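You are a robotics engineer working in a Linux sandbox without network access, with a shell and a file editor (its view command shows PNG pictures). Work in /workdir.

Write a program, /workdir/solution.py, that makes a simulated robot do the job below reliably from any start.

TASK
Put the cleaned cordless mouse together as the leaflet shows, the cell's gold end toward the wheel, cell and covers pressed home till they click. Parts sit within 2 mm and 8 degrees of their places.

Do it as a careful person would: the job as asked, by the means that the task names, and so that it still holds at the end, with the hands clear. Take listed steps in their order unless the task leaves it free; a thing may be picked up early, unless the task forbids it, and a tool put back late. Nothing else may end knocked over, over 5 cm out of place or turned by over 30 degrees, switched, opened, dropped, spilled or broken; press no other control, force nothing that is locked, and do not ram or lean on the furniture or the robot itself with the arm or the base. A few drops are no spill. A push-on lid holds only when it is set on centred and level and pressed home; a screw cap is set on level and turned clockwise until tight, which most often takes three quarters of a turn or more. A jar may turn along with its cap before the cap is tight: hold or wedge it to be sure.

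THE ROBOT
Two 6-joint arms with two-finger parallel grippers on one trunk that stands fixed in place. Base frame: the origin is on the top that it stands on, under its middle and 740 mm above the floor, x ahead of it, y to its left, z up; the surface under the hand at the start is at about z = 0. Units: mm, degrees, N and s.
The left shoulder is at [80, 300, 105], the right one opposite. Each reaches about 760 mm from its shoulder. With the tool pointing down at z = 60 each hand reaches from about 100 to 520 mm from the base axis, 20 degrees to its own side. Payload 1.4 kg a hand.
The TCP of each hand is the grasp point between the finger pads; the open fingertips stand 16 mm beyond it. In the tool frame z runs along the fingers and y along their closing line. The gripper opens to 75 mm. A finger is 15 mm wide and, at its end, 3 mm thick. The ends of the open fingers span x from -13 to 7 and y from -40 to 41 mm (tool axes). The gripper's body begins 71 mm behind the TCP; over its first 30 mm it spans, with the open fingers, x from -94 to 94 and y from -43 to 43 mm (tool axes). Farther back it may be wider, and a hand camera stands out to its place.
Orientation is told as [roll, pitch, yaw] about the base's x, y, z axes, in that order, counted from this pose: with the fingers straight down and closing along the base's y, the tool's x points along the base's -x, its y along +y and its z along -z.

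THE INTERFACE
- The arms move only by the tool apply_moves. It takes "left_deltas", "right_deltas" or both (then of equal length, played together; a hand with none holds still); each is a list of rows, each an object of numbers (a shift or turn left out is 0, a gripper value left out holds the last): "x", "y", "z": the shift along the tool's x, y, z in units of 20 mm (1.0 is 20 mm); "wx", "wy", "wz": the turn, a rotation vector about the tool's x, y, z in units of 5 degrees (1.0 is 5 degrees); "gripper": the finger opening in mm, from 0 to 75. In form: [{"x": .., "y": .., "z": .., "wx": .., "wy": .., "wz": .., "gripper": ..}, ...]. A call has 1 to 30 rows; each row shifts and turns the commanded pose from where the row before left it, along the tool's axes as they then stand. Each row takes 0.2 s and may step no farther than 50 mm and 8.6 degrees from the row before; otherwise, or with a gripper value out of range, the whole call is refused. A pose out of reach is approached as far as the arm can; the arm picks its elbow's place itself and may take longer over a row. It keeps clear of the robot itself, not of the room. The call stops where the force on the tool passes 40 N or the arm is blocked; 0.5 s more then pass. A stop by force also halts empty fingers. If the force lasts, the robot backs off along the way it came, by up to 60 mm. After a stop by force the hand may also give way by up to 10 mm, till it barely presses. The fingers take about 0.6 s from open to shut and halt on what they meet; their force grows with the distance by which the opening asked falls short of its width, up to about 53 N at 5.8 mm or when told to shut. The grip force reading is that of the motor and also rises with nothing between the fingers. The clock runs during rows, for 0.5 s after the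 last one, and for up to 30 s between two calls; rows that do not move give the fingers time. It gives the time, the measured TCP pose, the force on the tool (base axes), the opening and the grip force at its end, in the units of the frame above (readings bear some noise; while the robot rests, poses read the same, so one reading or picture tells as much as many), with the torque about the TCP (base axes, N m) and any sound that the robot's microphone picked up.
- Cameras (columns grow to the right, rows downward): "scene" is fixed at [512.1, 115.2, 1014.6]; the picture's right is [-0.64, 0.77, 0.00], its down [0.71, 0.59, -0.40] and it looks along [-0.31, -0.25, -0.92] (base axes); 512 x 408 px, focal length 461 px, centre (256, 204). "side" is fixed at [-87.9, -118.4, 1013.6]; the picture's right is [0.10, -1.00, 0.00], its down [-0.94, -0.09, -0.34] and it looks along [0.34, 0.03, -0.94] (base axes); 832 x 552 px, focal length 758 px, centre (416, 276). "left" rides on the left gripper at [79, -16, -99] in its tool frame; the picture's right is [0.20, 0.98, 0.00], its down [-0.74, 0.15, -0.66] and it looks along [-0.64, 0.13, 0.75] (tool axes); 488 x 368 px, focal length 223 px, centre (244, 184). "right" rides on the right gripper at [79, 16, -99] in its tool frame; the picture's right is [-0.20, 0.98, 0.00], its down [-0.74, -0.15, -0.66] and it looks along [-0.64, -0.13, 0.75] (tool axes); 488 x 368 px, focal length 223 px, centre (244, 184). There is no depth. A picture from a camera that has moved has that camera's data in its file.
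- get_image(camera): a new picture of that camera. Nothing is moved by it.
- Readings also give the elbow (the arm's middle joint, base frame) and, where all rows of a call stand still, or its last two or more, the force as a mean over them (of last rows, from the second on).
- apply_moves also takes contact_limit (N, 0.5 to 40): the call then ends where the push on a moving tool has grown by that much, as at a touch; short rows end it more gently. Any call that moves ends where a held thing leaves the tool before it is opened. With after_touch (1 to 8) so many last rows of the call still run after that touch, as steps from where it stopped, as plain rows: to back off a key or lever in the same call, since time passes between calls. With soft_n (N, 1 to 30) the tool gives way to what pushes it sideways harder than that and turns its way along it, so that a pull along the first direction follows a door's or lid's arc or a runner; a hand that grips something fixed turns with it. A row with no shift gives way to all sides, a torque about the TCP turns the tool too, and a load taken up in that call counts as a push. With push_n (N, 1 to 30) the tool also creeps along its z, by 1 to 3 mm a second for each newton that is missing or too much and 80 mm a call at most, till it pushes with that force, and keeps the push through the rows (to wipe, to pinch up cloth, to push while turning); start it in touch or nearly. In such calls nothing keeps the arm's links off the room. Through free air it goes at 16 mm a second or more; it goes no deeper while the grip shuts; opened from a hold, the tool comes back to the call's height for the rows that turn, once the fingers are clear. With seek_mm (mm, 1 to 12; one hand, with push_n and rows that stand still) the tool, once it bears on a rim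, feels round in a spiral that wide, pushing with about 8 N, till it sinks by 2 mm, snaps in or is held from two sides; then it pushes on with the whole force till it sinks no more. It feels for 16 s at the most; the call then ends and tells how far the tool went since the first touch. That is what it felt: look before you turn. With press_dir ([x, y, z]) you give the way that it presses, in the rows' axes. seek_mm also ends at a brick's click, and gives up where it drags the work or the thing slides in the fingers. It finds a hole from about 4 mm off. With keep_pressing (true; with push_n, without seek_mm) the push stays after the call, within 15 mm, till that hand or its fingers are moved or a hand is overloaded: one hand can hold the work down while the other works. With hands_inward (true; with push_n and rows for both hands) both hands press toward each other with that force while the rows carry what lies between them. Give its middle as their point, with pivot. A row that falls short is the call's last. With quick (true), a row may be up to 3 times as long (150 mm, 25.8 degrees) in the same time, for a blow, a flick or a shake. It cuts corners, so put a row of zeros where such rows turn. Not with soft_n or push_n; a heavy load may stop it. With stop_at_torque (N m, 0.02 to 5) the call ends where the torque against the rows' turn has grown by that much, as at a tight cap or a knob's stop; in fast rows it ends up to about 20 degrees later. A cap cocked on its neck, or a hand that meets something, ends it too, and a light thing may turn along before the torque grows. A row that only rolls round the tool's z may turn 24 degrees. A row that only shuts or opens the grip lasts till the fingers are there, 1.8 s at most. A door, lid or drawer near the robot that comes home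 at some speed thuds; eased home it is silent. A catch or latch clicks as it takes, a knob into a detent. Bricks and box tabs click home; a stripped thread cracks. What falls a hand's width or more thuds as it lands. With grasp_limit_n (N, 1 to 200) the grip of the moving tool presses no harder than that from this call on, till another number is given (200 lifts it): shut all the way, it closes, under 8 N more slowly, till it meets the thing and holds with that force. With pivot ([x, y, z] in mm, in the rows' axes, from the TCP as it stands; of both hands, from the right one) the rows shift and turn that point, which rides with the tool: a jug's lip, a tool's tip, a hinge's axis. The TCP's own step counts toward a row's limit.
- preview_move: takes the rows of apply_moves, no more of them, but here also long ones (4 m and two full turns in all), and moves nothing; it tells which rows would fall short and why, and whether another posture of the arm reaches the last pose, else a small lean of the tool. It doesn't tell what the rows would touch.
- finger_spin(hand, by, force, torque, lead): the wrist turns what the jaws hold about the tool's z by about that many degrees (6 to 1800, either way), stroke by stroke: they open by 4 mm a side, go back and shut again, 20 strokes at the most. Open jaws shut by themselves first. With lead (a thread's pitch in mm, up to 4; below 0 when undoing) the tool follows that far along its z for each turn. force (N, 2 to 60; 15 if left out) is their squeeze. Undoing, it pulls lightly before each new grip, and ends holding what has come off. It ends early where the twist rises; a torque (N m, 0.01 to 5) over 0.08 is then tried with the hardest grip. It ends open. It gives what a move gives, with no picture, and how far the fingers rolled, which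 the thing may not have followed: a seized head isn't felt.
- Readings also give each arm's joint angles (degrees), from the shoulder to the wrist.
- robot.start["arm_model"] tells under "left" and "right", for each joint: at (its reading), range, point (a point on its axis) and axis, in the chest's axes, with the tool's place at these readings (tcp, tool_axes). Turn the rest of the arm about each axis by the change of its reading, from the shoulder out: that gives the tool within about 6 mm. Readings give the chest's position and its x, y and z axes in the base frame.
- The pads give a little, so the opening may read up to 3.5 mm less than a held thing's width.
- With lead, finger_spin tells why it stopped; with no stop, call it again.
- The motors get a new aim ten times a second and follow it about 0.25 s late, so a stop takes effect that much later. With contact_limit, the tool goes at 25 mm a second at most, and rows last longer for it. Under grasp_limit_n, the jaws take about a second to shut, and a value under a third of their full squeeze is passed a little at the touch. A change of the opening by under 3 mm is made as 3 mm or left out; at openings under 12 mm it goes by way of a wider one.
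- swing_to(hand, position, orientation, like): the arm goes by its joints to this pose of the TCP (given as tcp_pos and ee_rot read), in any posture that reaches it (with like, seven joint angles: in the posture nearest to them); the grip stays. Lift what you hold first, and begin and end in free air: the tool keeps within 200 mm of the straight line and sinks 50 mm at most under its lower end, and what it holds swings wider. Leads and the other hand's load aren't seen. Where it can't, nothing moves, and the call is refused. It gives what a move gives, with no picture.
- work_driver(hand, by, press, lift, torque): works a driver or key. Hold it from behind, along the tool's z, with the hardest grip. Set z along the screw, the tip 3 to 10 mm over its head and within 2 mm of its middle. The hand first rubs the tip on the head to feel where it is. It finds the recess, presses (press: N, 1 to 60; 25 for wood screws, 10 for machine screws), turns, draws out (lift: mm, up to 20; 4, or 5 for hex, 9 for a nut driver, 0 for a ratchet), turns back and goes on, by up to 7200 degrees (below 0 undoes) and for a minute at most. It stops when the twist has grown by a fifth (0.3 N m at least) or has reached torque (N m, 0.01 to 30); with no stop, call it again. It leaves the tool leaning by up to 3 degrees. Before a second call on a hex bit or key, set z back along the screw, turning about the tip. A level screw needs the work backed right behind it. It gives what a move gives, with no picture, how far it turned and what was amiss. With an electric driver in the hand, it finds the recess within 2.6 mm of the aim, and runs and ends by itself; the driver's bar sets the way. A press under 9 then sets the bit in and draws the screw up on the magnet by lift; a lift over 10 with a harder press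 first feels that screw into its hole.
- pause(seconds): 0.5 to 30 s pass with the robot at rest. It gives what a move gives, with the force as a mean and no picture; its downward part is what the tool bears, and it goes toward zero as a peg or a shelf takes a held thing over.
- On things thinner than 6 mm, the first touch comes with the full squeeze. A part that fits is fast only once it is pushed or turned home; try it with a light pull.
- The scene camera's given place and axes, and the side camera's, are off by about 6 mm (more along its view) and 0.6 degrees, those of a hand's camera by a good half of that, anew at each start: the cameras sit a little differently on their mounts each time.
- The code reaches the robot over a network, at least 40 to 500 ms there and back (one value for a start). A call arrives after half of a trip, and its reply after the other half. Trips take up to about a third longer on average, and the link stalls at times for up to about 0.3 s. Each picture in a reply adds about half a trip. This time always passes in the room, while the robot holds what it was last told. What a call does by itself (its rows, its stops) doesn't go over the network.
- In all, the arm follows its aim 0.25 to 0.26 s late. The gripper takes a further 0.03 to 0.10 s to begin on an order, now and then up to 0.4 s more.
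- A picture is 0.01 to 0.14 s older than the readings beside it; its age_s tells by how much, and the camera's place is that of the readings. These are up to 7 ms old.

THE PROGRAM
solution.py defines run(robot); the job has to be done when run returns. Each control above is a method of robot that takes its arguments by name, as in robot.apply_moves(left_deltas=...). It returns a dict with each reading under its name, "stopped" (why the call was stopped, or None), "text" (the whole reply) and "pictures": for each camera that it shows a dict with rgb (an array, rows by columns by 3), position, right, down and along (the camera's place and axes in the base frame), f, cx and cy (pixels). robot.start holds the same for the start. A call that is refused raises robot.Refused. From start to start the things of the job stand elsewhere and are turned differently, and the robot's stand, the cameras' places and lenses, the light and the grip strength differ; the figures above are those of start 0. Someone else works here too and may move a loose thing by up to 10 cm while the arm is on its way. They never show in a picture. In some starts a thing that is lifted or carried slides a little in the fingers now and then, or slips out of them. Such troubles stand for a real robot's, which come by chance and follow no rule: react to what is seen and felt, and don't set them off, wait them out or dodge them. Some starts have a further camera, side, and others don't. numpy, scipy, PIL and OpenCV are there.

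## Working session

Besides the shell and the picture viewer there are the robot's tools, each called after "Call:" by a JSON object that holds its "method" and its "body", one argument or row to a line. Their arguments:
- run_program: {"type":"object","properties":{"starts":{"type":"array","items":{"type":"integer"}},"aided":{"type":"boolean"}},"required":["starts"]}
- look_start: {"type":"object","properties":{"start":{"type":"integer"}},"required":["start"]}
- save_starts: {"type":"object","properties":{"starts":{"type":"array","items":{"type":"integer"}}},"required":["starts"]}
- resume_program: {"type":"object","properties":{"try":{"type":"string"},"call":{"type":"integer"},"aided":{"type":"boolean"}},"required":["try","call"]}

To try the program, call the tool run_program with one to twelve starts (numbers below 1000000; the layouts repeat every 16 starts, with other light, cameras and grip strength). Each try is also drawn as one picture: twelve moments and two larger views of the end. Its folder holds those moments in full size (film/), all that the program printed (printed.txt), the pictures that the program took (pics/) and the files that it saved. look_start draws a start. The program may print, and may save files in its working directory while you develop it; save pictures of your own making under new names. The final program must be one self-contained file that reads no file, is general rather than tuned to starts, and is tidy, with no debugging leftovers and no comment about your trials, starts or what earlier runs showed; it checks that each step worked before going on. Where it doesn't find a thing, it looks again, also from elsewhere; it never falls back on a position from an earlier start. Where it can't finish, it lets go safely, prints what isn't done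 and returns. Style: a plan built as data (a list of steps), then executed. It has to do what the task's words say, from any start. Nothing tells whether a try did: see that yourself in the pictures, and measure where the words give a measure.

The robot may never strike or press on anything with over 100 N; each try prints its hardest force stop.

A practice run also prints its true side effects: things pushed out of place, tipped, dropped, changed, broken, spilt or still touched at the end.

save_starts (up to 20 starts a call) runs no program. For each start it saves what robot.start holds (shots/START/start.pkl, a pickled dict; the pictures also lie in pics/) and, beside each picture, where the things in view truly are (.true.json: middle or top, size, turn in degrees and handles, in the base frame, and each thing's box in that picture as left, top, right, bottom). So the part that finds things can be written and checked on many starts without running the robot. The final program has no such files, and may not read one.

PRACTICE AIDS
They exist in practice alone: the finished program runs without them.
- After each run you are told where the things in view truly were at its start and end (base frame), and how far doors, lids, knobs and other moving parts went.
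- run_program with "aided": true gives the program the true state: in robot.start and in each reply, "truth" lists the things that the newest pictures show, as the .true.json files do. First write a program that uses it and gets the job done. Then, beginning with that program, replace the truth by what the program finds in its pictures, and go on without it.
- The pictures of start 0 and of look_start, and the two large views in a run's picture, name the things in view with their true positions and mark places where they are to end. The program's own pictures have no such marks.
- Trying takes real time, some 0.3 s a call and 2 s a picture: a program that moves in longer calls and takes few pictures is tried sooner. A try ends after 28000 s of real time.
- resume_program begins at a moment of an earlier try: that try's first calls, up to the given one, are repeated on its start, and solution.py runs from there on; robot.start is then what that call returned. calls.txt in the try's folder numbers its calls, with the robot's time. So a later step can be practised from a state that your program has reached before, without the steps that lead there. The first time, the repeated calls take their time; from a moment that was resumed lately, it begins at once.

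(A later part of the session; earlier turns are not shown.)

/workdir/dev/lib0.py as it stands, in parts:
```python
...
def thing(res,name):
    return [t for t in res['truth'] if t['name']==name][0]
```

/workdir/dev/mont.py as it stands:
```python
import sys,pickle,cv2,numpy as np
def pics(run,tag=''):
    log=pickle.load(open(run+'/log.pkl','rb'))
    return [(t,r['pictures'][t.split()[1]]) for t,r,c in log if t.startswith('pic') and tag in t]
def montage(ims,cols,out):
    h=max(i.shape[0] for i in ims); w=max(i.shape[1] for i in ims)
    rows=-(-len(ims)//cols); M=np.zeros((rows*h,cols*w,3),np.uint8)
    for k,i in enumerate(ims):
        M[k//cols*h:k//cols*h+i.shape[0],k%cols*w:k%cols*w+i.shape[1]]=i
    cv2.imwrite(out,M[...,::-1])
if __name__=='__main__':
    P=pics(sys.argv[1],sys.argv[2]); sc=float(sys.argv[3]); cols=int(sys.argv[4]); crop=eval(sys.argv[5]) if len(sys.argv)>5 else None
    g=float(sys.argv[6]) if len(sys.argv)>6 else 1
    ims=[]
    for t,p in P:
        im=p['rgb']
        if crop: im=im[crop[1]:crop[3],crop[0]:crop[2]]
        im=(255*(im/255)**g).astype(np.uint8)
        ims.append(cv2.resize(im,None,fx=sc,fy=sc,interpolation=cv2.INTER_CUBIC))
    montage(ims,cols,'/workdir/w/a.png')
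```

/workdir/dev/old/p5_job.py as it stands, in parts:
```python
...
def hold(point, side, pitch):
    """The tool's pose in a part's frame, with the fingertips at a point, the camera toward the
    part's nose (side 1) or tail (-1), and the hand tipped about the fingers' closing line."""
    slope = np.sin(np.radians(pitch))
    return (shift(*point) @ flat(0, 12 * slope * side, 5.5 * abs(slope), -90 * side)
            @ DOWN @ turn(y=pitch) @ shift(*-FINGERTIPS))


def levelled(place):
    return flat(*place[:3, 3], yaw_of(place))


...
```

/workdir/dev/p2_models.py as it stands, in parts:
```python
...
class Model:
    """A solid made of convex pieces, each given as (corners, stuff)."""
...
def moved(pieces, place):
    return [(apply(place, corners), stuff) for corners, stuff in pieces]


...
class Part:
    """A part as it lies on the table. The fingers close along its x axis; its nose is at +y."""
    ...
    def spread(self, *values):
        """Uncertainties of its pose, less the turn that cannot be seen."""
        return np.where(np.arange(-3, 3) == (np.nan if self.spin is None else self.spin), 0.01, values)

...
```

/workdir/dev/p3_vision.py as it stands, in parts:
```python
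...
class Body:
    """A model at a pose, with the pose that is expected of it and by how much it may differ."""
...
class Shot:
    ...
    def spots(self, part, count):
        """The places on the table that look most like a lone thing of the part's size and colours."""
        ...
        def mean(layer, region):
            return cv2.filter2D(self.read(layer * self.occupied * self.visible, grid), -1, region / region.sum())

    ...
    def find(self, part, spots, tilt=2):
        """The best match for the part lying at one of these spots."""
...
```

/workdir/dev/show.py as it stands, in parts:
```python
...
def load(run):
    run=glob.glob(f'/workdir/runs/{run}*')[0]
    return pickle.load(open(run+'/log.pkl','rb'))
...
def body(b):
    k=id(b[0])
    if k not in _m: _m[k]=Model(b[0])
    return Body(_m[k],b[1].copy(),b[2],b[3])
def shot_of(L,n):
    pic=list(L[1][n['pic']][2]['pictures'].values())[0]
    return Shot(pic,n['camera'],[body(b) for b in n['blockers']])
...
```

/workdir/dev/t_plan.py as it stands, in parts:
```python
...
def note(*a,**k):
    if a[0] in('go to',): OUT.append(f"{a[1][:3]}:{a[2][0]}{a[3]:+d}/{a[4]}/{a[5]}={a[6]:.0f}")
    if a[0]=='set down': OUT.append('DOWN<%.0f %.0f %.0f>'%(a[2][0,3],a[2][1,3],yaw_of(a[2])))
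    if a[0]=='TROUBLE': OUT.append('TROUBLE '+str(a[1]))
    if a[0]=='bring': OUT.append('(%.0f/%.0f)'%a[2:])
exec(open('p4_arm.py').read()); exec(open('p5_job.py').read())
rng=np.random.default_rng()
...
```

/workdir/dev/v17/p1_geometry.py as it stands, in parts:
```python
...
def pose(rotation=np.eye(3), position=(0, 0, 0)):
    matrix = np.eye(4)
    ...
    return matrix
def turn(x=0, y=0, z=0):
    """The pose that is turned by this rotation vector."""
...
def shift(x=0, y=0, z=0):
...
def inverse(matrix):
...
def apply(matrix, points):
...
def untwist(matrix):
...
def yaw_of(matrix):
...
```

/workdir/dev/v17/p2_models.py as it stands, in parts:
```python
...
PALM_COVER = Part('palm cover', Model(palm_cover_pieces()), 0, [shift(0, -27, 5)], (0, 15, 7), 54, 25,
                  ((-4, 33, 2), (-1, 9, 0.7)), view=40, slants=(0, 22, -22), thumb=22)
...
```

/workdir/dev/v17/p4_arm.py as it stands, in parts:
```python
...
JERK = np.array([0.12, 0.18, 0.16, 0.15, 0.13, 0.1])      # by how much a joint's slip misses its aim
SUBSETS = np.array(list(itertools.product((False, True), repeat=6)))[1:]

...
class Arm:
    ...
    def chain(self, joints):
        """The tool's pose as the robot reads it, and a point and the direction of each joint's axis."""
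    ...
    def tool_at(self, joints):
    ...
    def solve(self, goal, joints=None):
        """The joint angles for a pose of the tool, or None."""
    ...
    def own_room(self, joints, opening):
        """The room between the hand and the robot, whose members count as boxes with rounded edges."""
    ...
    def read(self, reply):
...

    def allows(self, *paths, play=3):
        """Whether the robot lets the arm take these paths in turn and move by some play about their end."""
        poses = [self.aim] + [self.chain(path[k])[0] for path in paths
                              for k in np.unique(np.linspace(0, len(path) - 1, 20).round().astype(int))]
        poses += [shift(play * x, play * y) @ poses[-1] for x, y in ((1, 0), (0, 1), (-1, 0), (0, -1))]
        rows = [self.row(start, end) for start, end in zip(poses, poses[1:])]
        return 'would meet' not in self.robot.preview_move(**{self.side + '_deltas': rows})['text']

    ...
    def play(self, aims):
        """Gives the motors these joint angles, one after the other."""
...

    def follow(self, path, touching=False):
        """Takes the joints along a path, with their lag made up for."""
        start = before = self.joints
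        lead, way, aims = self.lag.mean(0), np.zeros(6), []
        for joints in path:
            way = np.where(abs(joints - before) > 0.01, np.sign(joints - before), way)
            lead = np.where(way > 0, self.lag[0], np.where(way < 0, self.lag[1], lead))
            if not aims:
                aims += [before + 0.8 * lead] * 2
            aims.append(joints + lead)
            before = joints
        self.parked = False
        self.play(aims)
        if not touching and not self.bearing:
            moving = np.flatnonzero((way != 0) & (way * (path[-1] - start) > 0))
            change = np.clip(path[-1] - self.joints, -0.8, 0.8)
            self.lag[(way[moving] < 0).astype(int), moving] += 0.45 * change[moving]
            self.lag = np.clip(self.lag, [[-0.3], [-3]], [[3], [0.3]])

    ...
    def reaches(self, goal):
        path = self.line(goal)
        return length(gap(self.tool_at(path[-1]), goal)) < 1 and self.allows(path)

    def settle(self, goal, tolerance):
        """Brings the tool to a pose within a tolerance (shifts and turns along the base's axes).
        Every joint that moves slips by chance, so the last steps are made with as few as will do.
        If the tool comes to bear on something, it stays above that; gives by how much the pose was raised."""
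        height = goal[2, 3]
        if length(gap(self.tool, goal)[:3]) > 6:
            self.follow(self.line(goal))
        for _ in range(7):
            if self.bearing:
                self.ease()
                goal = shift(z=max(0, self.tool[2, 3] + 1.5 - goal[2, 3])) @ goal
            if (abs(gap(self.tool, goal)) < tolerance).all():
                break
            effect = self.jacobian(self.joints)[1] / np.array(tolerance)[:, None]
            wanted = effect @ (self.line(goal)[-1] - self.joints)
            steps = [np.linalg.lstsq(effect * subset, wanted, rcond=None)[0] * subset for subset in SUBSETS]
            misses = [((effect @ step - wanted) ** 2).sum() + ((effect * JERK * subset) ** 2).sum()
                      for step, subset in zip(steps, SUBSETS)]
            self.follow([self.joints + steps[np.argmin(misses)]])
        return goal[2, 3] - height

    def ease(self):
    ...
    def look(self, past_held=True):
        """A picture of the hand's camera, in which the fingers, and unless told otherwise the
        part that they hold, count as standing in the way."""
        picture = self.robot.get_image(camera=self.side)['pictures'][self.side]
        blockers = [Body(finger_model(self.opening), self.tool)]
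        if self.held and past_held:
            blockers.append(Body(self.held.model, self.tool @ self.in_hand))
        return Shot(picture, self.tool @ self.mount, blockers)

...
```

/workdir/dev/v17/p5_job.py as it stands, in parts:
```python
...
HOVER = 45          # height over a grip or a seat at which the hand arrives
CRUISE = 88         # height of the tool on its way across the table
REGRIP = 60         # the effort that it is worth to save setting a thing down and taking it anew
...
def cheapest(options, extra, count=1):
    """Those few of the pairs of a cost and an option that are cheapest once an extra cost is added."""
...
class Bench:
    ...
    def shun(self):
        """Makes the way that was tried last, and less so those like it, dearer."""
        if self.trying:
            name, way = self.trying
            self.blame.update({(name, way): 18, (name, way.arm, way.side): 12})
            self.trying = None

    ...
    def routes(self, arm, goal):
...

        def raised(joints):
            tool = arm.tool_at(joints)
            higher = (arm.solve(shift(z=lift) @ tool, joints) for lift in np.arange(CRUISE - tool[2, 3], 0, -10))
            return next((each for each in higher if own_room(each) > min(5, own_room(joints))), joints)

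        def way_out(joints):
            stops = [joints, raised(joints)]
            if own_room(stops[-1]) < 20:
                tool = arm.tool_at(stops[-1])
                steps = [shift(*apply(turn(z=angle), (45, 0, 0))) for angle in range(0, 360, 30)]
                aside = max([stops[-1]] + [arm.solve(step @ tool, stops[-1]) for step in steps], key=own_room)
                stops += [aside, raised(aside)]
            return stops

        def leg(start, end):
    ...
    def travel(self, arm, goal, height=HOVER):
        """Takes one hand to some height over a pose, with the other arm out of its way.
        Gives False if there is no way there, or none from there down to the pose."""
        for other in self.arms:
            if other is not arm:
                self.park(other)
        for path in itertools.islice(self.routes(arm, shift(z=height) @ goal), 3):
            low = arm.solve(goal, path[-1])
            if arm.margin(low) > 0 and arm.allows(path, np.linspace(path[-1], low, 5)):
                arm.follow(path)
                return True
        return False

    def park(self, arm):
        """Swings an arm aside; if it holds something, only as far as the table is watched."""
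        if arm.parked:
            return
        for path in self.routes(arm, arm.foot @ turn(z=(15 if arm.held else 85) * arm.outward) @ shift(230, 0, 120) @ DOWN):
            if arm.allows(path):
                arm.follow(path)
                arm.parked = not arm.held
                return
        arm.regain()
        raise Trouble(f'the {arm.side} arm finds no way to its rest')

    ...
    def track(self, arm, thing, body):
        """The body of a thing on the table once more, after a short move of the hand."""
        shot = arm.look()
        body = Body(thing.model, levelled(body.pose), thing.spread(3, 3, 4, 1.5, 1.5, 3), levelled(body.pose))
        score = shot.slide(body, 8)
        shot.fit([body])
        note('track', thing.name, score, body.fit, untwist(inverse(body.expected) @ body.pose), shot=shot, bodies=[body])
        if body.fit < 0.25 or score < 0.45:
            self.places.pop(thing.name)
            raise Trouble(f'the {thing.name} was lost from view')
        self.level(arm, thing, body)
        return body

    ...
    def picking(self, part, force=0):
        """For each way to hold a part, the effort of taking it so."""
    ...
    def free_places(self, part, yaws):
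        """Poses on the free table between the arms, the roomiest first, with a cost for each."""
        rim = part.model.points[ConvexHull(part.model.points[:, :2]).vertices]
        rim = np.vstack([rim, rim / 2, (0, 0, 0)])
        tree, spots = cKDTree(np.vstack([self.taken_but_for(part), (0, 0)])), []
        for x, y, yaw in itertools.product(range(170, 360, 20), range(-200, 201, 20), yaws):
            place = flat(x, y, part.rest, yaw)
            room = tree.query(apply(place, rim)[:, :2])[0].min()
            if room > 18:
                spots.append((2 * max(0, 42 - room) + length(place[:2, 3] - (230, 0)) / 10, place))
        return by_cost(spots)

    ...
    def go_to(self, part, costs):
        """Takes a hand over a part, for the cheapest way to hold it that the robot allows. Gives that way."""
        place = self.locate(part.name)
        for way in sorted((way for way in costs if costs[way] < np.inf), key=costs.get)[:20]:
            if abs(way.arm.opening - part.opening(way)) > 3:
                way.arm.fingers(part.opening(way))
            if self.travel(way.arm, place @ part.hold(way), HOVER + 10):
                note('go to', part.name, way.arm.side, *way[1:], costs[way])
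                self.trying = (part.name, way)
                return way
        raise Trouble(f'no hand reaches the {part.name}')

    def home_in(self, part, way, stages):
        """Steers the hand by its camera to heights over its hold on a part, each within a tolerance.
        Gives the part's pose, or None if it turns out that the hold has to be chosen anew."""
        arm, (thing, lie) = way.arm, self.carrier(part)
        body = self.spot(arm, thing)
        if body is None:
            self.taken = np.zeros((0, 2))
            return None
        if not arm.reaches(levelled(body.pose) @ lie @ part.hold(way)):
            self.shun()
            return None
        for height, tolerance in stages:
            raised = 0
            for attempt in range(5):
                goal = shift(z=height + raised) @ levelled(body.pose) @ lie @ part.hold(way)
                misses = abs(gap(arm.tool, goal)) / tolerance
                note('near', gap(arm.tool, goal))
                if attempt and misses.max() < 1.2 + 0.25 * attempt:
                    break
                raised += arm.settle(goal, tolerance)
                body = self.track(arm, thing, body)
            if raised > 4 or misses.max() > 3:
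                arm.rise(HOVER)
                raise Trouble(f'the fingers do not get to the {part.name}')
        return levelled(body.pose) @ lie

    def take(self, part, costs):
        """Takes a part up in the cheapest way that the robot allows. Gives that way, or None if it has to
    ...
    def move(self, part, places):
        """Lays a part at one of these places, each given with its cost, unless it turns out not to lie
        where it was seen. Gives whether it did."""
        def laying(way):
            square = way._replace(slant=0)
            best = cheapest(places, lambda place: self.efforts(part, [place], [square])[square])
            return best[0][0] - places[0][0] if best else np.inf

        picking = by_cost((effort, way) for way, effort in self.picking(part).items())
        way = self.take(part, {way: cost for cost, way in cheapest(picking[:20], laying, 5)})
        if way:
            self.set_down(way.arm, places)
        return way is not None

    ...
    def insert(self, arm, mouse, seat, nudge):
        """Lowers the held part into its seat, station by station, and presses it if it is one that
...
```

```bash
cd /workdir/dev; python3 - <<'EOF'
import re
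def sub(path, old, new, count=1):
    s = open(path).read()
    assert s.count(old) >= 1, (path, old)
    assert count != 1 or s.count(old) == 1, (path, old, s.count(old))
    open(path, 'w').write(s.replace(old, new))
A='p4_arm.py'; J='p5_job.py'
sub(A, "repeat=6)))[1:]", "repeat=6)))")
sub(A, '''    def allows(self, *paths, play=3):
        """Whether the robot lets the arm take these paths in turn and move by some play about their end."""
        poses = [self.aim] + [self.chain(path[k])[0] for path in paths
                              for k in np.unique(np.linspace(0, len(path) - 1, 20).round().astype(int))]
''', '''    def allows(self, aims, play=3):
        """Whether the robot would take these aims for the joints, and some play about the last."""
        samples = np.unique(np.linspace(0, len(aims) - 1, 26).round().astype(int))
        poses = [self.aim] + [self.chain(aims[k])[0] for k in samples]
''')
sub(A, '''    def follow(self, path, touching=False):
        """Takes the joints along a path, with their lag made up for."""
        start = before = self.joints
        lead, way, aims = self.lag.mean(0), np.zeros(6), []
        for joints in path:
            way = np.where(abs(joints - before) > 0.01, np.sign(joints - before), way)
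            lead = np.where(way > 0, self.lag[0], np.where(way < 0, self.lag[1], lead))
            if not aims:
                aims += [before + 0.8 * lead] * 2
            aims.append(joints + lead)
            before = joints
        self.parked = False
        self.play(aims)
''', '''    def aims(self, path):
        """What the motors have to be given for the joints to take a path, with their lag made up for."""
        lead, aims = self.lag.mean(0), []
        for before, joints in zip([self.joints] + path, path):
            lead = np.select([joints > before + 0.01, joints < before - 0.01], list(self.lag), lead)
            if not aims:
                aims += [before + 0.8 * lead] * 2
            aims.append(joints + lead)
        return aims

    def follow(self, path, touching=False):
        """Takes the joints along a path, and learns their lag from where they stop."""
        start, aims = self.joints, self.aims(path)
        way = np.sign((aims[-1] - path[-1] - self.lag.mean(0)).round(3))
        self.parked = False
        self.play(aims)
''')
sub(A, "< 1 and self.allows(path)", "< 1 and self.allows(self.aims(path))")
sub(A, '''        If the tool comes to bear on something, it stays above that; gives by how much the pose was raised."""
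        height = goal[2, 3]
''', '''        If the tool comes to bear on something, it stays just above that; gives that height."""
        floor = -np.inf
''')
sub(A, '''                goal = shift(z=max(0, self.tool[2, 3] + 1.5 - goal[2, 3])) @ goal
''', '''                floor = self.tool[2, 3] + 1.5
                goal = shift(z=max(0, floor - goal[2, 3])) @ goal
''')
sub(A, '''            self.follow([self.joints + steps[np.argmin(misses)]])
        return goal[2, 3] - height
''', '''            step = steps[np.argmin(misses)]
            if not step.any():
                break
            self.follow([self.joints + step])
        return floor
''')
# job
sub(J, "arm.allows(path, np.linspace(path[-1], low, 5))", "arm.allows(arm.aims(path + list(np.linspace(path[-1], low, 6))))")
sub(J, "            if arm.allows(path):", "            if arm.allows(arm.aims(path)):")
sub(J, '''            raised = 0
            for attempt in range(5):
                goal = shift(z=height + raised) @ levelled(body.pose) @ lie @ part.hold(way)
''', '''            floor = -np.inf
            for attempt in range(5):
                goal = shift(z=height) @ levelled(body.pose) @ lie @ part.hold(way)
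                raised = max(0, floor - goal[2, 3])
                goal = shift(z=raised) @ goal
''')
sub(J, "raised += arm.settle(goal, tolerance)", "floor = max(floor, arm.settle(goal, tolerance))")
sub(J, "if raised > 4 or misses.max() > 3:", "if raised > 9 or misses.max() > 3:")
sub(J, "body = Body(thing.model, levelled(body.pose), thing.spread(3, 3, 4", "body = Body(thing.lying, levelled(body.pose), thing.spread(3, 3, 4")
sub(J, '''        rim = part.model.points[ConvexHull(part.model.points[:, :2]).vertices]
        rim = np.vstack([rim, rim / 2, (0, 0, 0)])
''', '''        rim = np.vstack([part.rim, part.rim / 2, (0, 0, 0)])
''')
sub(J, "{(name, way): 18, (name, way.arm, way.side): 12}", "{(name, way): 10, (name, way.arm, way.side): 5}")
sub(J, '''            if self.travel(way.arm, place @ part.hold(way), HOVER + 10):
                note('go to', part.name, way.arm.side, *way[1:], costs[way])
                self.trying = (part.name, way)
                return way
''', '''            self.trying = (part.name, way)
            if self.travel(way.arm, place @ part.hold(way), HOVER + 10):
                note('go to', part.name, way.arm.side, *way[1:], costs[way])
                return way
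''')
sub(J, '''        way = self.take(part, {way: cost for cost, way in cheapest(picking[:20], laying, 5)})
''', '''        costs = {way: effort + 10 * REGRIP for effort, way in picking}
        way = self.take(part, {**costs, **{way: cost for cost, way in cheapest(picking[:20], laying, 5)}})
''')
sub(J, '''        def raised(joints):
            tool = arm.tool_at(joints)
            higher = (arm.solve(shift(z=lift) @ tool, joints) for lift in np.arange(CRUISE - tool[2, 3], 0, -10))
''', '''        def raised(joints, height=CRUISE):
            tool = arm.tool_at(joints)
            higher = (arm.solve(shift(z=lift) @ tool, joints) for lift in np.arange(height - tool[2, 3], 0, -10))
''')
sub(J, '''            stops = [joints, raised(joints)]
            if own_room(stops[-1]) < 20:
                tool = arm.tool_at(stops[-1])
                steps = [shift(*apply(turn(z=angle), (45, 0, 0))) for angle in range(0, 360, 30)]
                aside = max([stops[-1]] + [arm.solve(step @ tool, stops[-1]) for step in steps], key=own_room)
                stops += [aside, raised(aside)]
            return stops
''', '''            if own_room(raised(joints)) > 20:
                return [joints, raised(joints)]
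            low = raised(joints, CRUISE - 18)
            steps = [shift(*apply(turn(z=angle), (45, 0, 0))) for angle in range(0, 360, 30)]
            aside = max([low] + [arm.solve(step @ arm.tool_at(low), low) for step in steps], key=own_room)
            return [joints, low, aside, raised(aside)]
''')
EOF
cat brief.sh; cat show.py | head -60; cat t_plan.py; grep -n "" ../runs/017_start120/notes.txt | sed -n '/palm/,$p' | cut -c1-170 | awk 'NR<6 || /TROUBLE|go to|spot|feel|set down|survey|gripped/' | tail -42
```

```text
#!/bin/bash
# brief.sh RUNGLOB : key lines of the notes
for d in /workdir/runs/$1; do echo "== $(basename $d)"; grep -E "^[0-9]+ (TROUBLE|CRASH|go to|set down|clicked|pressed|rummag|search|cpu)" $d/notes.txt | sed -E 's/ tilt 0.0//; s/go to //; s/button cover/BC/g; s/palm cover/PC/g; s/ right / R /; s/ left / L /; s/\.[0-9]+//g; s/TROUBLE/!!/' | tr '\n' '|'; echo; done
"""show.py RUN call,call,... [size] [out] [cols] [raw]"""
import sys
from dv import *
def load(run):
    run=glob.glob(f'/workdir/runs/{run}*')[0]
    return pickle.load(open(run+'/log.pkl','rb'))
_m={}
def body(b):
    k=id(b[0])
    if k not in _m: _m[k]=Model(b[0])
    return Body(_m[k],b[1].copy(),b[2],b[3])
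def shot_of(L,n):
    pic=list(L[1][n['pic']][2]['pictures'].values())[0]
    return Shot(pic,n['camera'],[body(b) for b in n['blockers']])
if __name__=='__main__':
    L=load(sys.argv[1]); calls=[int(x) for x in sys.argv[2].split(',')]
    size=float(sys.argv[3]) if len(sys.argv)>3 else 150; out=int(sys.argv[4]) if len(sys.argv)>4 else 400; cols=int(sys.argv[5]) if len(sys.argv)>5 else 3
    raw=len(sys.argv)>6
    ims=[]
    for n in L[2]:
        if n['call'] in calls and 'pic' in n:
            s=shot_of(L,n); bs=[body(b) for b in n['bodies']]
            if not bs: ims.append(cv2.resize(s.rgb.astype(np.uint8),(out,int(out*.75)))); continue
            at=apply(bs[-1].pose,bs[-1].model.points.mean(0))
            if raw: ims.append(draw(s,[],size,out,at=at,text=n['text'][:50]))
            ims.append(draw(s,bs,size,out,at=at,text=n['text'][:50]))
    montage(ims,cols,'/workdir/w/a.png')
"""offline planner test: t_plan.py layouts [seed: move one thing at random]"""
import sys
from dv import *
OUT=[]
def note(*a,**k):
    if a[0] in('go to',): OUT.append(f"{a[1][:3]}:{a[2][0]}{a[3]:+d}/{a[4]}/{a[5]}={a[6]:.0f}")
    if a[0]=='set down': OUT.append('DOWN<%.0f %.0f %.0f>'%(a[2][0,3],a[2][1,3],yaw_of(a[2])))
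    if a[0]=='TROUBLE': OUT.append('TROUBLE '+str(a[1]))
    if a[0]=='bring': OUT.append('(%.0f/%.0f)'%a[2:])
exec(open('p4_arm.py').read()); exec(open('p5_job.py').read())
rng=np.random.default_rng()
def play(self,aims):
    self.joints=np.array(aims[-1]); self.reading=self.aim=self.tool=self.chain(self.joints)[0]
Arm.play=play; Arm.find_mount=lambda s,p:np.eye(4)
def follow(self,path,touching=False): self.parked=False; self.play(path)
Arm.follow=follow
def allows(self,*paths,play=3): return min(self.own_room(j,self.opening) for p in paths for j in p)>min(0,self.own_room(self.joints,self.opening)-1) and self.own_room(paths[-1][-1],self.opening)>play-2
Arm.allows=allows
def fingers(self,o,s=200): self.opening=o
Arm.fingers=fingers; Arm.regain=lambda s:s.rise(40)
class Fake(Bench):
    def survey(self,name=None):
        for a in self.arms: self.park(a)
        self.places.update(self.true)
        pts=[apply(p,lattice(np.linspace(*self.parts[n].bounds.points[[0,-1],0],9),np.linspace(*self.parts[n].bounds.points[[0,-1],1],15),[0]).reshape(-1,3))[:,:2] for n,p in self.true.items()]
        self.taken=np.vstack(pts+self.fixed)
    def take(self,part,costs):
        way=self.go_to(part,costs); arm=way.arm
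        if not arm.reaches(self.locate(part.name)@part.hold(way)): self.shun(); return None
        arm.follow(arm.line(self.locate(part.name)@part.hold(way)))
        self.taken=self.taken_but_for(part); self.places.pop(part.name); self.true.pop(part.name)
        arm.held,arm.grip=part,part.hold(way._replace(slant=0)); arm.in_hand=inverse(arm.grip); arm.opening=part.width; arm.rise(30); return way
    def set_down(self,arm,places):
        n=arm.held.name; Bench.set_down(self,arm,places); self.true[n]=self.places[n]
    def spot(self,arm,thing): return Body(thing.model,self.places[thing.name])
    def feel(self,*a): pass
    def fit(self,name):
        way=self.bring(name); m,seat=self.carry(way); arm=way.arm; arm.follow(arm.line(m.pose@seat@inverse(arm.in_hand))); self.let_go(arm); self.lies_inside(name,seat)
for n in eval(sys.argv[1]):
    s=pickle.load(open(f'../shots/{n}/start.pkl','rb')); T=truth(n); R=type('R',(),dict(start=s,Refused=KeyboardInterrupt)); t0=time.time()
    B=Fake(R); B.leaflet=find_leaflet(Shot(s['pictures']['scene'])); B.true={}
    B.fixed=[apply(flat(*t['centre'],t['yaw']),lattice(np.linspace(-.5,.5,9)*t['size'][0],np.linspace(-.5,.5,15)*t['size'][1],[0]).reshape(-1,3))[:,:2] for t in T.values() if t['name'] in('cell rest','wheel holder')]
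    for p in PARTS: t=T[TN[p.name.replace('mouse','bottom shell')]]; B.true[p.name]=flat(*t['centre'][:2],p.rest,t['yaw'])
    if 'f' in sys.argv: B.parts['wheel']=FALLEN_WHEEL; B.true['wheel']=FALLEN_WHEEL.on_table(B.true['wheel'])
    OUT.clear(); ATTEMPTS=3; who=rng.choice([p.name for p in PARTS])
    for step,name in [(Fake.set_out,'mouse')]+[(Fake.fit,p.name) for p in PARTS[1:]]:
        if 'r' in sys.argv and name==who:
            thing=rng.choice([name,name,'mouse'])
            for k in range(200):
                a=rng.uniform(0,7); p=shift(*rng.uniform(60,100)*np.array([np.cos(a),np.sin(a)]))@B.true[thing]@turn(z=rng.uniform(-30,30)); xy=p[:2,3]; r=B.parts[thing].radius
                if xy[0]>50 and abs(xy[1])<400 and length(xy)>75+r/2 and length(abs(xy)-(60,300))>62+r and apply(inverse(B.leaflet[0].pose),p[:3,3])[0]<-30-r and all(length(xy-q[:2,3])>r+B.parts[m].radius+25 for m,q in B.true.items() if m!=thing): break
            else: p=B.true[thing]
            B.true[thing]=p; B.places.clear(); B.survey(); OUT.append(f'MOVED {thing} <{p[0,3]:.0f} {p[1,3]:.0f} {yaw_of(p):.0f}>')
        if B.carry_out(step,name): OUT.append('FAILED'); break
    if 'q' not in sys.argv or any('TROUBLE' in o for o in OUT): print(n,*OUT,'%.0fs'%(time.time()-t0),flush=True)
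227:477 spot palm cover False 0.66 0.45 <234.2 35.1 10.6 yaw -13.5 tilt 1.2>
229:480 go to palm cover left 1 -10 0 42.36
230:481 spot palm cover False 0.64 0.59 <244.1 42.0 5.7 yaw 91.4 tilt 4.6>
232:484 go to palm cover left 1 -10 0 42.64
233:485 spot palm cover False 0.68 0.44 <230.2 42.1 25.7 yaw 85.4 tilt 5.1>
242:494 gripped 52.90 [7.0 -2.5 0.2]
243:498 TROUBLE the left arm was stopped (stopped in row 7 (left hand): the held thing left the tool; the commanded pose is now the measured one)
244:501 survey scene palm cover False 0.76 <247.6 25.5 -0.3 yaw 89.2 tilt 0.8>
246:504 go to palm cover right 1 -10 0 79.68
247:505 spot palm cover False 0.65 0.38 <231.8 37.8 11.3 yaw -23.6 tilt 1.1>
248:507 spot palm cover False 0.67 0.41 <233.4 36.7 23.1 yaw -18.6 tilt 1.2>
250:514 go to palm cover left 1 0 0 88.50
251:515 spot palm cover False 0.64 0.58 <243.6 40.6 5.9 yaw 92.5 tilt 0.9>
253:521 go to palm cover right 1 -10 0 68.33
254:522 spot palm cover False 0.67 0.44 <226.4 38.0 18.1 yaw -20.3 tilt 0.6>
256:528 go to palm cover left 1 0 0 89.54
257:529 spot palm cover False 0.61 0.49 <245.7 41.0 6.4 yaw 92.0 tilt 3.5>
259:535 go to palm cover right 1 -10 0 68.33
260:536 spot palm cover False 0.67 0.43 <226.6 38.0 16.7 yaw -19.9 tilt 1.4>
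262:542 go to palm cover left 1 0 0 89.54
263:543 spot palm cover False 0.60 0.47 <245.2 41.1 6.7 yaw 91.9 tilt 3.0>
264:543 TROUBLE there is no grip in which the palm cover can be fitted
266:549 go to palm cover right 1 -10 0 68.33
267:550 spot palm cover False 0.67 0.41 <226.7 38.2 16.7 yaw -20.0 tilt 1.0>
269:556 go to palm cover left -1 10 0 96.28
270:557 spot palm cover False 0.81 0.80 <242.2 42.0 7.0 yaw 89.4 tilt 2.0>
272:563 go to palm cover right 1 -10 0 68.33
273:564 spot palm cover False 0.66 0.40 <227.0 38.4 16.1 yaw -20.1 tilt 0.7>
275:570 go to palm cover left -1 10 0 95.51
276:571 spot palm cover False 0.81 0.81 <244.4 42.8 7.4 yaw 90.2 tilt 1.6>
278:577 go to palm cover right 1 -10 0 68.33
279:578 spot palm cover False 0.65 0.36 <230.3 39.6 9.2 yaw -21.7 tilt 0.5>
280:580 spot palm cover False 0.66 0.39 <232.8 37.9 21.0 yaw -18.6 tilt 0.5>
281:584 survey scene palm cover False 0.76 <247.6 25.6 -0.3 yaw 89.3 tilt 0.8>
283:587 go to palm cover right 1 -10 0 79.60
284:588 spot palm cover False 0.66 0.42 <231.3 37.6 12.4 yaw -21.9 tilt 1.2>
285:588 TROUBLE there is no grip in which the palm cover can be fitted
287:594 go to palm cover left -1 10 0 93.00
288:595 spot palm cover False 0.81 0.79 <245.7 43.4 7.5 yaw 90.4 tilt 2.1>
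290:601 go to palm cover right 1 0 0 110.95
291:602 spot palm cover False 0.71 0.50 <224.4 45.0 24.7 yaw 86.7 tilt 6.9>
299:615 TROUBLE the palm cover was lost from view
```

```bash
cd /workdir/dev; export OMP_NUM_THREADS=1; sed -n 195,226p ../runs/017_start120/notes.txt | cut -c1-170; cat dv.py | head -50; python3 show.py 017_start120 477,481,485,505,557,602 110 300 6 raw
```

```text
356 station 9 [-0.0 1.0 -17.8 2.1 0.4 0.7]
366 watch (0.87 0.64) [0.1 -1.4 0.2 0.3 -0.1 0.0] [0.1 0.0 0.2 0.2 -0.4 -0.0]
366 station 9 [0.9 0.0 -19.2 0.9 0.7 -0.3]
370 watch (0.84 0.59) [-0.6 1.0 -0.3 0.1 -0.1 -0.3] [0.0 -0.1 0.3 -0.2 0.0 0.1]
370 station 9 [-1.4 -0.8 -18.4 1.2 0.4 -0.5]
380 watch (0.80 0.57) [-0.2 0.1 -0.2 0.2 0.2 0.0] [-0.1 0.0 -0.1 -0.0 0.3 -0.1]
382 watch (0.90 0.52) [-0.8 0.2 0.2 -0.5 -0.0 -0.3] [-0.0 0.0 -0.1 -0.1 -0.0 -0.1]
383 feel 0.60 0.54 [-0.0 0.1 -0.2 0.1 -0.0 -0.0]
383 station 33 [0.6 -1.6 -2.8 0.9 -0.7 0.5]
387 watch (0.89 0.53) [0.6 -0.3 -0.2 -0.1 0.1 0.2] [-0.1 -0.0 -0.1 -0.2 0.3 0.0]
387 station 33 [-0.6 0.2 -0.3 1.1 -0.5 0.3]
389 watch (0.77 0.50) [-0.9 0.2 -0.9 -0.1 -0.2 -0.2] [0.1 -0.0 0.3 0.2 -0.1 -0.1]
389 station 9 [-2.6 -4.2 -17.0 1.2 -0.8 0.1]
399 watch (0.85 0.57) [-1.1 -0.1 1.5 0.5 -0.0 0.4] [0.0 -0.0 -0.1 -0.1 -0.1 -0.0]
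399 station 9 [-0.5 -0.5 -17.9 1.9 0.9 0.7]
409 watch (0.76 0.59) [-0.2 0.1 -0.1 0.3 0.0 -0.3] [-0.0 0.0 -0.1 0.0 -0.1 0.0]
409 station 9 [-0.8 0.2 -18.0 1.2 0.4 -0.8]
418 watch (0.68 0.58) [0.0 0.3 -0.3 0.1 -0.0 0.0] [-0.1 0.0 -0.0 -0.0 0.2 0.2]
418 station 9 [-0.5 0.8 -18.2 1.4 0.2 -0.1]
428 watch (0.77 0.58) [-0.4 -0.1 0.0 0.1 -0.1 0.1] [0.0 0.0 -0.0 -0.0 -0.1 -0.1]
428 station 9 [-0.5 -0.2 -18.7 1.5 0.7 -0.5]
438 watch (0.71 0.58) [-0.4 0.6 -0.0 0.0 0.2 -0.2] [-0.1 0.1 -0.1 0.1 0.2 -0.1]
438 station 9 [-0.6 0.4 -17.9 2.1 -0.5 -1.0]
448 watch (0.78 0.58) [0.1 -0.1 -0.5 0.1 -0.1 0.9] [0.0 0.0 -0.1 -0.1 -0.1 0.1]
448 station 9 [-0.2 0.9 -19.6 1.7 0.6 0.4]
458 watch (0.72 0.57) [0.1 0.1 0.1 0.1 -0.0 -0.1] [-0.0 -0.0 0.1 -0.1 0.0 -0.2]
460 watch (0.82 0.53) [-0.0 0.4 0.6 0.1 -0.0 0.3] [0.0 0.0 -0.0 0.0 -0.0 0.0]
461 feel 0.59 0.54 [-1.3 8.9 -8.0 55.5 1.0 -0.3]
461 TROUBLE the palm cover has slid in the fingers
468 set down palm cover <230.0 40.0 0.0 yaw 88.8 tilt 0.0>
472 bring palm cover 42.36 25.02
476 go to palm cover left 1 -10 0 42.36
"""dev helpers"""
import pickle,glob,json,time
exec(''.join(open(f'/workdir/dev/{n}.py').read() for n in('p1_geometry','p2_models','p3_vision')))
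np.set_printoptions(precision=2,suppress=True,linewidth=220)
TN={'bottom shell':'mouse bottom shell','mouse':'mouse bottom shell','board':'mouse board','wheel':'mouse wheel','cell':'penlight cell','button cover':'button cover','palm cover':'palm cover'}
def truth(n):
    T={}
    for f in glob.glob(f'/workdir/shots/{n}/pics/*.true.json'):
        d=json.load(open(f)); d=d if isinstance(d,list) else d.get('things',d)
        for t in d:
            if t['centre'][1]<440: T[t['name']]=t
    return T
def draw(shot,bodies,size=None,out=400,at=None,g=0.6,text=''):
    X=apply(inverse(shot.camera),apply(bodies[0].pose,bodies[0].model.points.mean(0)) if at is None else at)
    size=size or np.ptp(bodies[0].model.points,axis=0).max()*1.7
    c=shot.pixels(X); k=out/(size*shot.focal/X[2]); M=np.array([[k,0,out/2-k*c[0]],[0,k,out/2-k*c[1]]])
    im=cv2.warpAffine((255*(shot.rgb/255)**g).astype(np.uint8),M,(out,out),flags=cv2.INTER_CUBIC)
    for b,col in zip(bodies,[(255,0,255),(255,255,0),(0,255,255)]*3):
        for p in np.round(shot.edges(b,list(bodies)+shot.blockers,True)[1]*k+M[:,2]).astype(int):
            if 0<=p[0]<out-1 and 0<=p[1]<out-1: im[p[1]:p[1]+1+(k>4),p[0]:p[0]+1+(k>4)]=col
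    cv2.putText(im,text,(3,14),0,.45,(0,0,0),3); cv2.putText(im,text,(3,14),0,.45,(255,255,255),1)
    return im
from mont import montage
```

View /workdir/w/a.png

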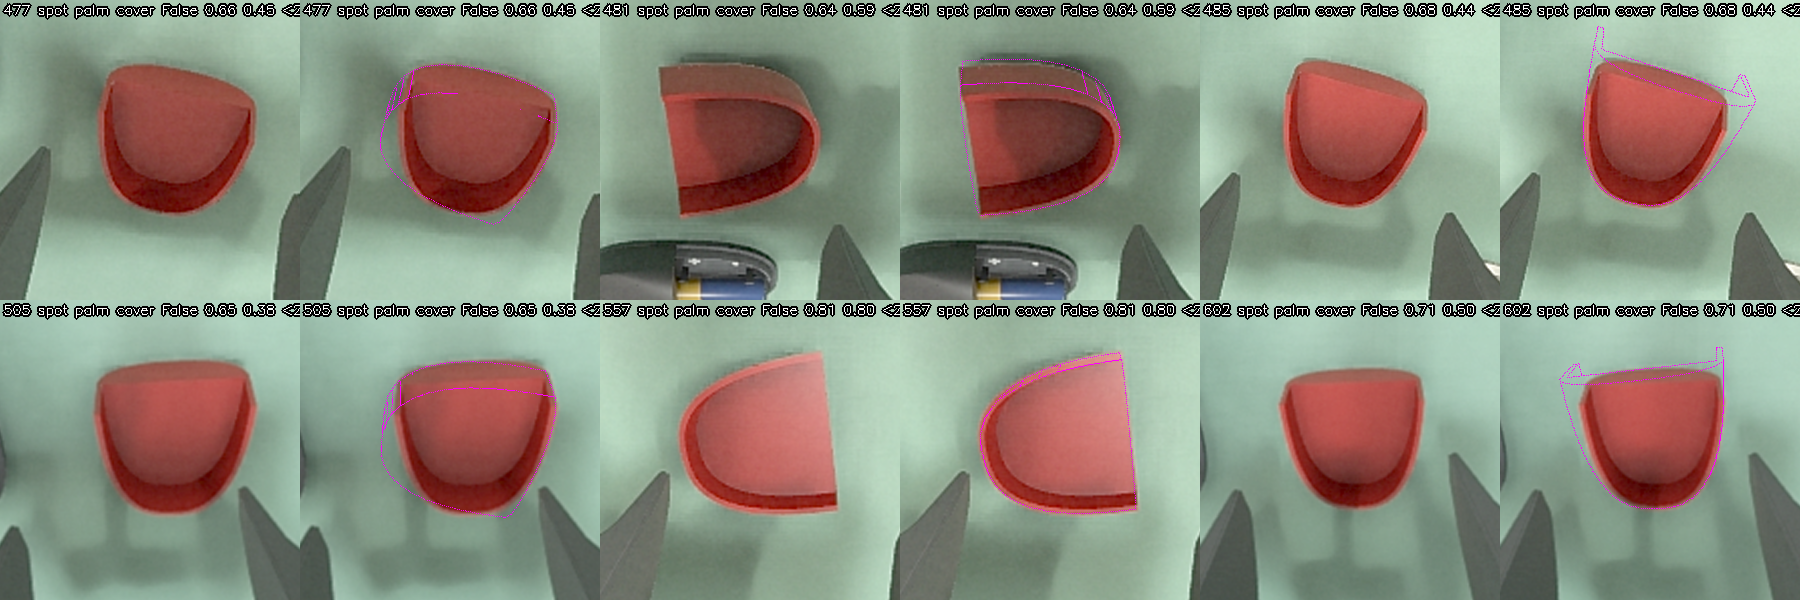

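```bash
cd /workdir/dev; export OMP_NUM_THREADS=1; grep -E "^(3[0-5][0-9]) " ../runs/017_start120/notes.txt | cut -c1-150 | tail -16; cat > t_back.py <<'EOF'
from dv import *
from show import *
L=load('017_start120')
back=Part('palm cover', Model(moved(PALM_COVER.model.pieces, shift(z=29.1)@turn(y=180))), 0, [], (0,15,20), 54, 25)
for n in L[2]:
    if n['call'] in (477,481,485,505,557,602,595) and 'pic' in n:
        s=shot_of(L,n)
        m=s.find(back, s.spots(back,2), tilt=8); u=s.find(PALM_COVER, s.spots(PALM_COVER,2))
        print(n['call'], round(m.score,2), round(m.body.fit,2), m.body.pose[:3,3], untwist(inverse(levelled(m.body.pose))@m.body.pose)[3:], yaw_of(m.body.pose).round(), 'upright', round(u.score,2))
EOF
python3 t_back.py; python3 - <<'EOF'
import sys; sys.path.insert(0,'/workdir/dev')
from dv import *
from show import *
L=load('017_start120')
ims=[]
for i,c in enumerate(L[1]):
    if c[0]=='get_image' and 300<i<470:
        ims.append((i+1,list(c[2]['pictures'].values())[0]['rgb']))
print([i for i,_ in ims])
sel=[x for x in ims if x[1].shape[1]==488]
sel=sel[2:11]+sel[-3:]
out=[]
for i,im in sel:
    im=cv2.resize((255*(im/255)**.6).astype(np.uint8)[40:340,70:420],(350,300)); cv2.putText(im,str(i),(3,14),0,.5,(0,0,0),2); out.append(im)
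montage(out,4,'/workdir/w/a.png')
EOF
```

```text
307 feel 0.65 0.59 [0.4 0.1 -0.2 0.1 -1.5 0.6]
307 station 33 [4.3 -1.3 -8.9 -0.7 4.5 -0.6]
312 watch (0.86 0.65) [0.1 -1.5 0.1 0.3 -0.3 0.2] [0.0 -0.0 0.4 0.2 0.2 0.5]
312 station 33 [2.7 0.1 0.5 1.0 -1.1 -0.1]
314 watch (0.92 0.62) [0.2 -0.7 -0.2 0.3 -0.1 -0.0] [0.0 -0.1 0.2 -0.0 0.0 0.0]
314 station 33 [1.1 0.2 -0.6 0.9 -0.1 0.3]
316 watch (0.84 0.54) [-0.6 0.1 -0.9 -0.1 -0.1 -0.1] [-0.3 0.2 0.4 0.2 0.6 -0.9]
316 station 9 [-1.2 -2.8 -15.8 1.3 -0.2 1.1]
326 watch (0.77 0.59) [-1.3 0.2 0.5 0.2 -0.3 -0.4] [-0.1 0.0 -0.2 -0.1 0.1 -0.0]
326 station 9 [-1.3 -1.5 -17.1 1.7 0.5 -0.3]
336 watch (0.89 0.64) [-0.8 0.2 0.0 0.3 -0.1 -0.2] [-0.0 -0.1 0.4 -0.0 0.1 0.4]
336 station 9 [-0.5 0.1 -17.4 1.6 -0.2 -0.4]
346 watch (0.80 0.67) [-0.0 -0.6 -0.1 0.3 0.1 0.0] [-0.1 -0.1 0.1 -0.2 0.2 0.1]
346 station 9 [0.3 0.7 -18.2 2.0 0.7 -1.1]
356 watch (0.80 0.62) [-0.3 0.1 -0.2 0.3 -0.1 -0.1] [-0.0 -0.1 -0.0 -0.3 0.0 -0.5]
356 station 9 [-0.0 1.0 -17.8 2.1 0.4 0.7]
477 0.81 0.9 [240.93  42.79  -1.68] [ 9.2  -3.19  0.  ] 91.0 upright 0.66
481 0.69 0.74 [241.1   42.21  -3.11] [ 9.22  2.62 -0.  ] 91.0 upright 0.64
485 0.86 0.94 [247.17  46.03  -1.03] [ 5.83 -4.17  0.  ] 91.0 upright 0.66
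505 0.84 0.9 [240.06  44.56  -1.29] [ 5.75 -2.84 -0.  ] 82.0 upright 0.65
557 0.85 0.85 [240.3   42.78  -0.15] [ 3.54 -6.04  0.  ] 90.0 upright 0.81
595 0.85 0.84 [245.06  44.03   1.17] [-0.63 -6.85 -0.  ] 90.0 upright 0.81
602 0.86 0.94 [236.53  43.39  -2.44] [ 5.63 -1.99  0.  ] 82.0 upright 0.67
[302, 306, 307, 312, 314, 316, 326, 336, 346, 356, 366, 370, 380, 382, 383, 387, 389, 399, 409, 418, 428, 438, 448, 458, 460, 461, 465]
```

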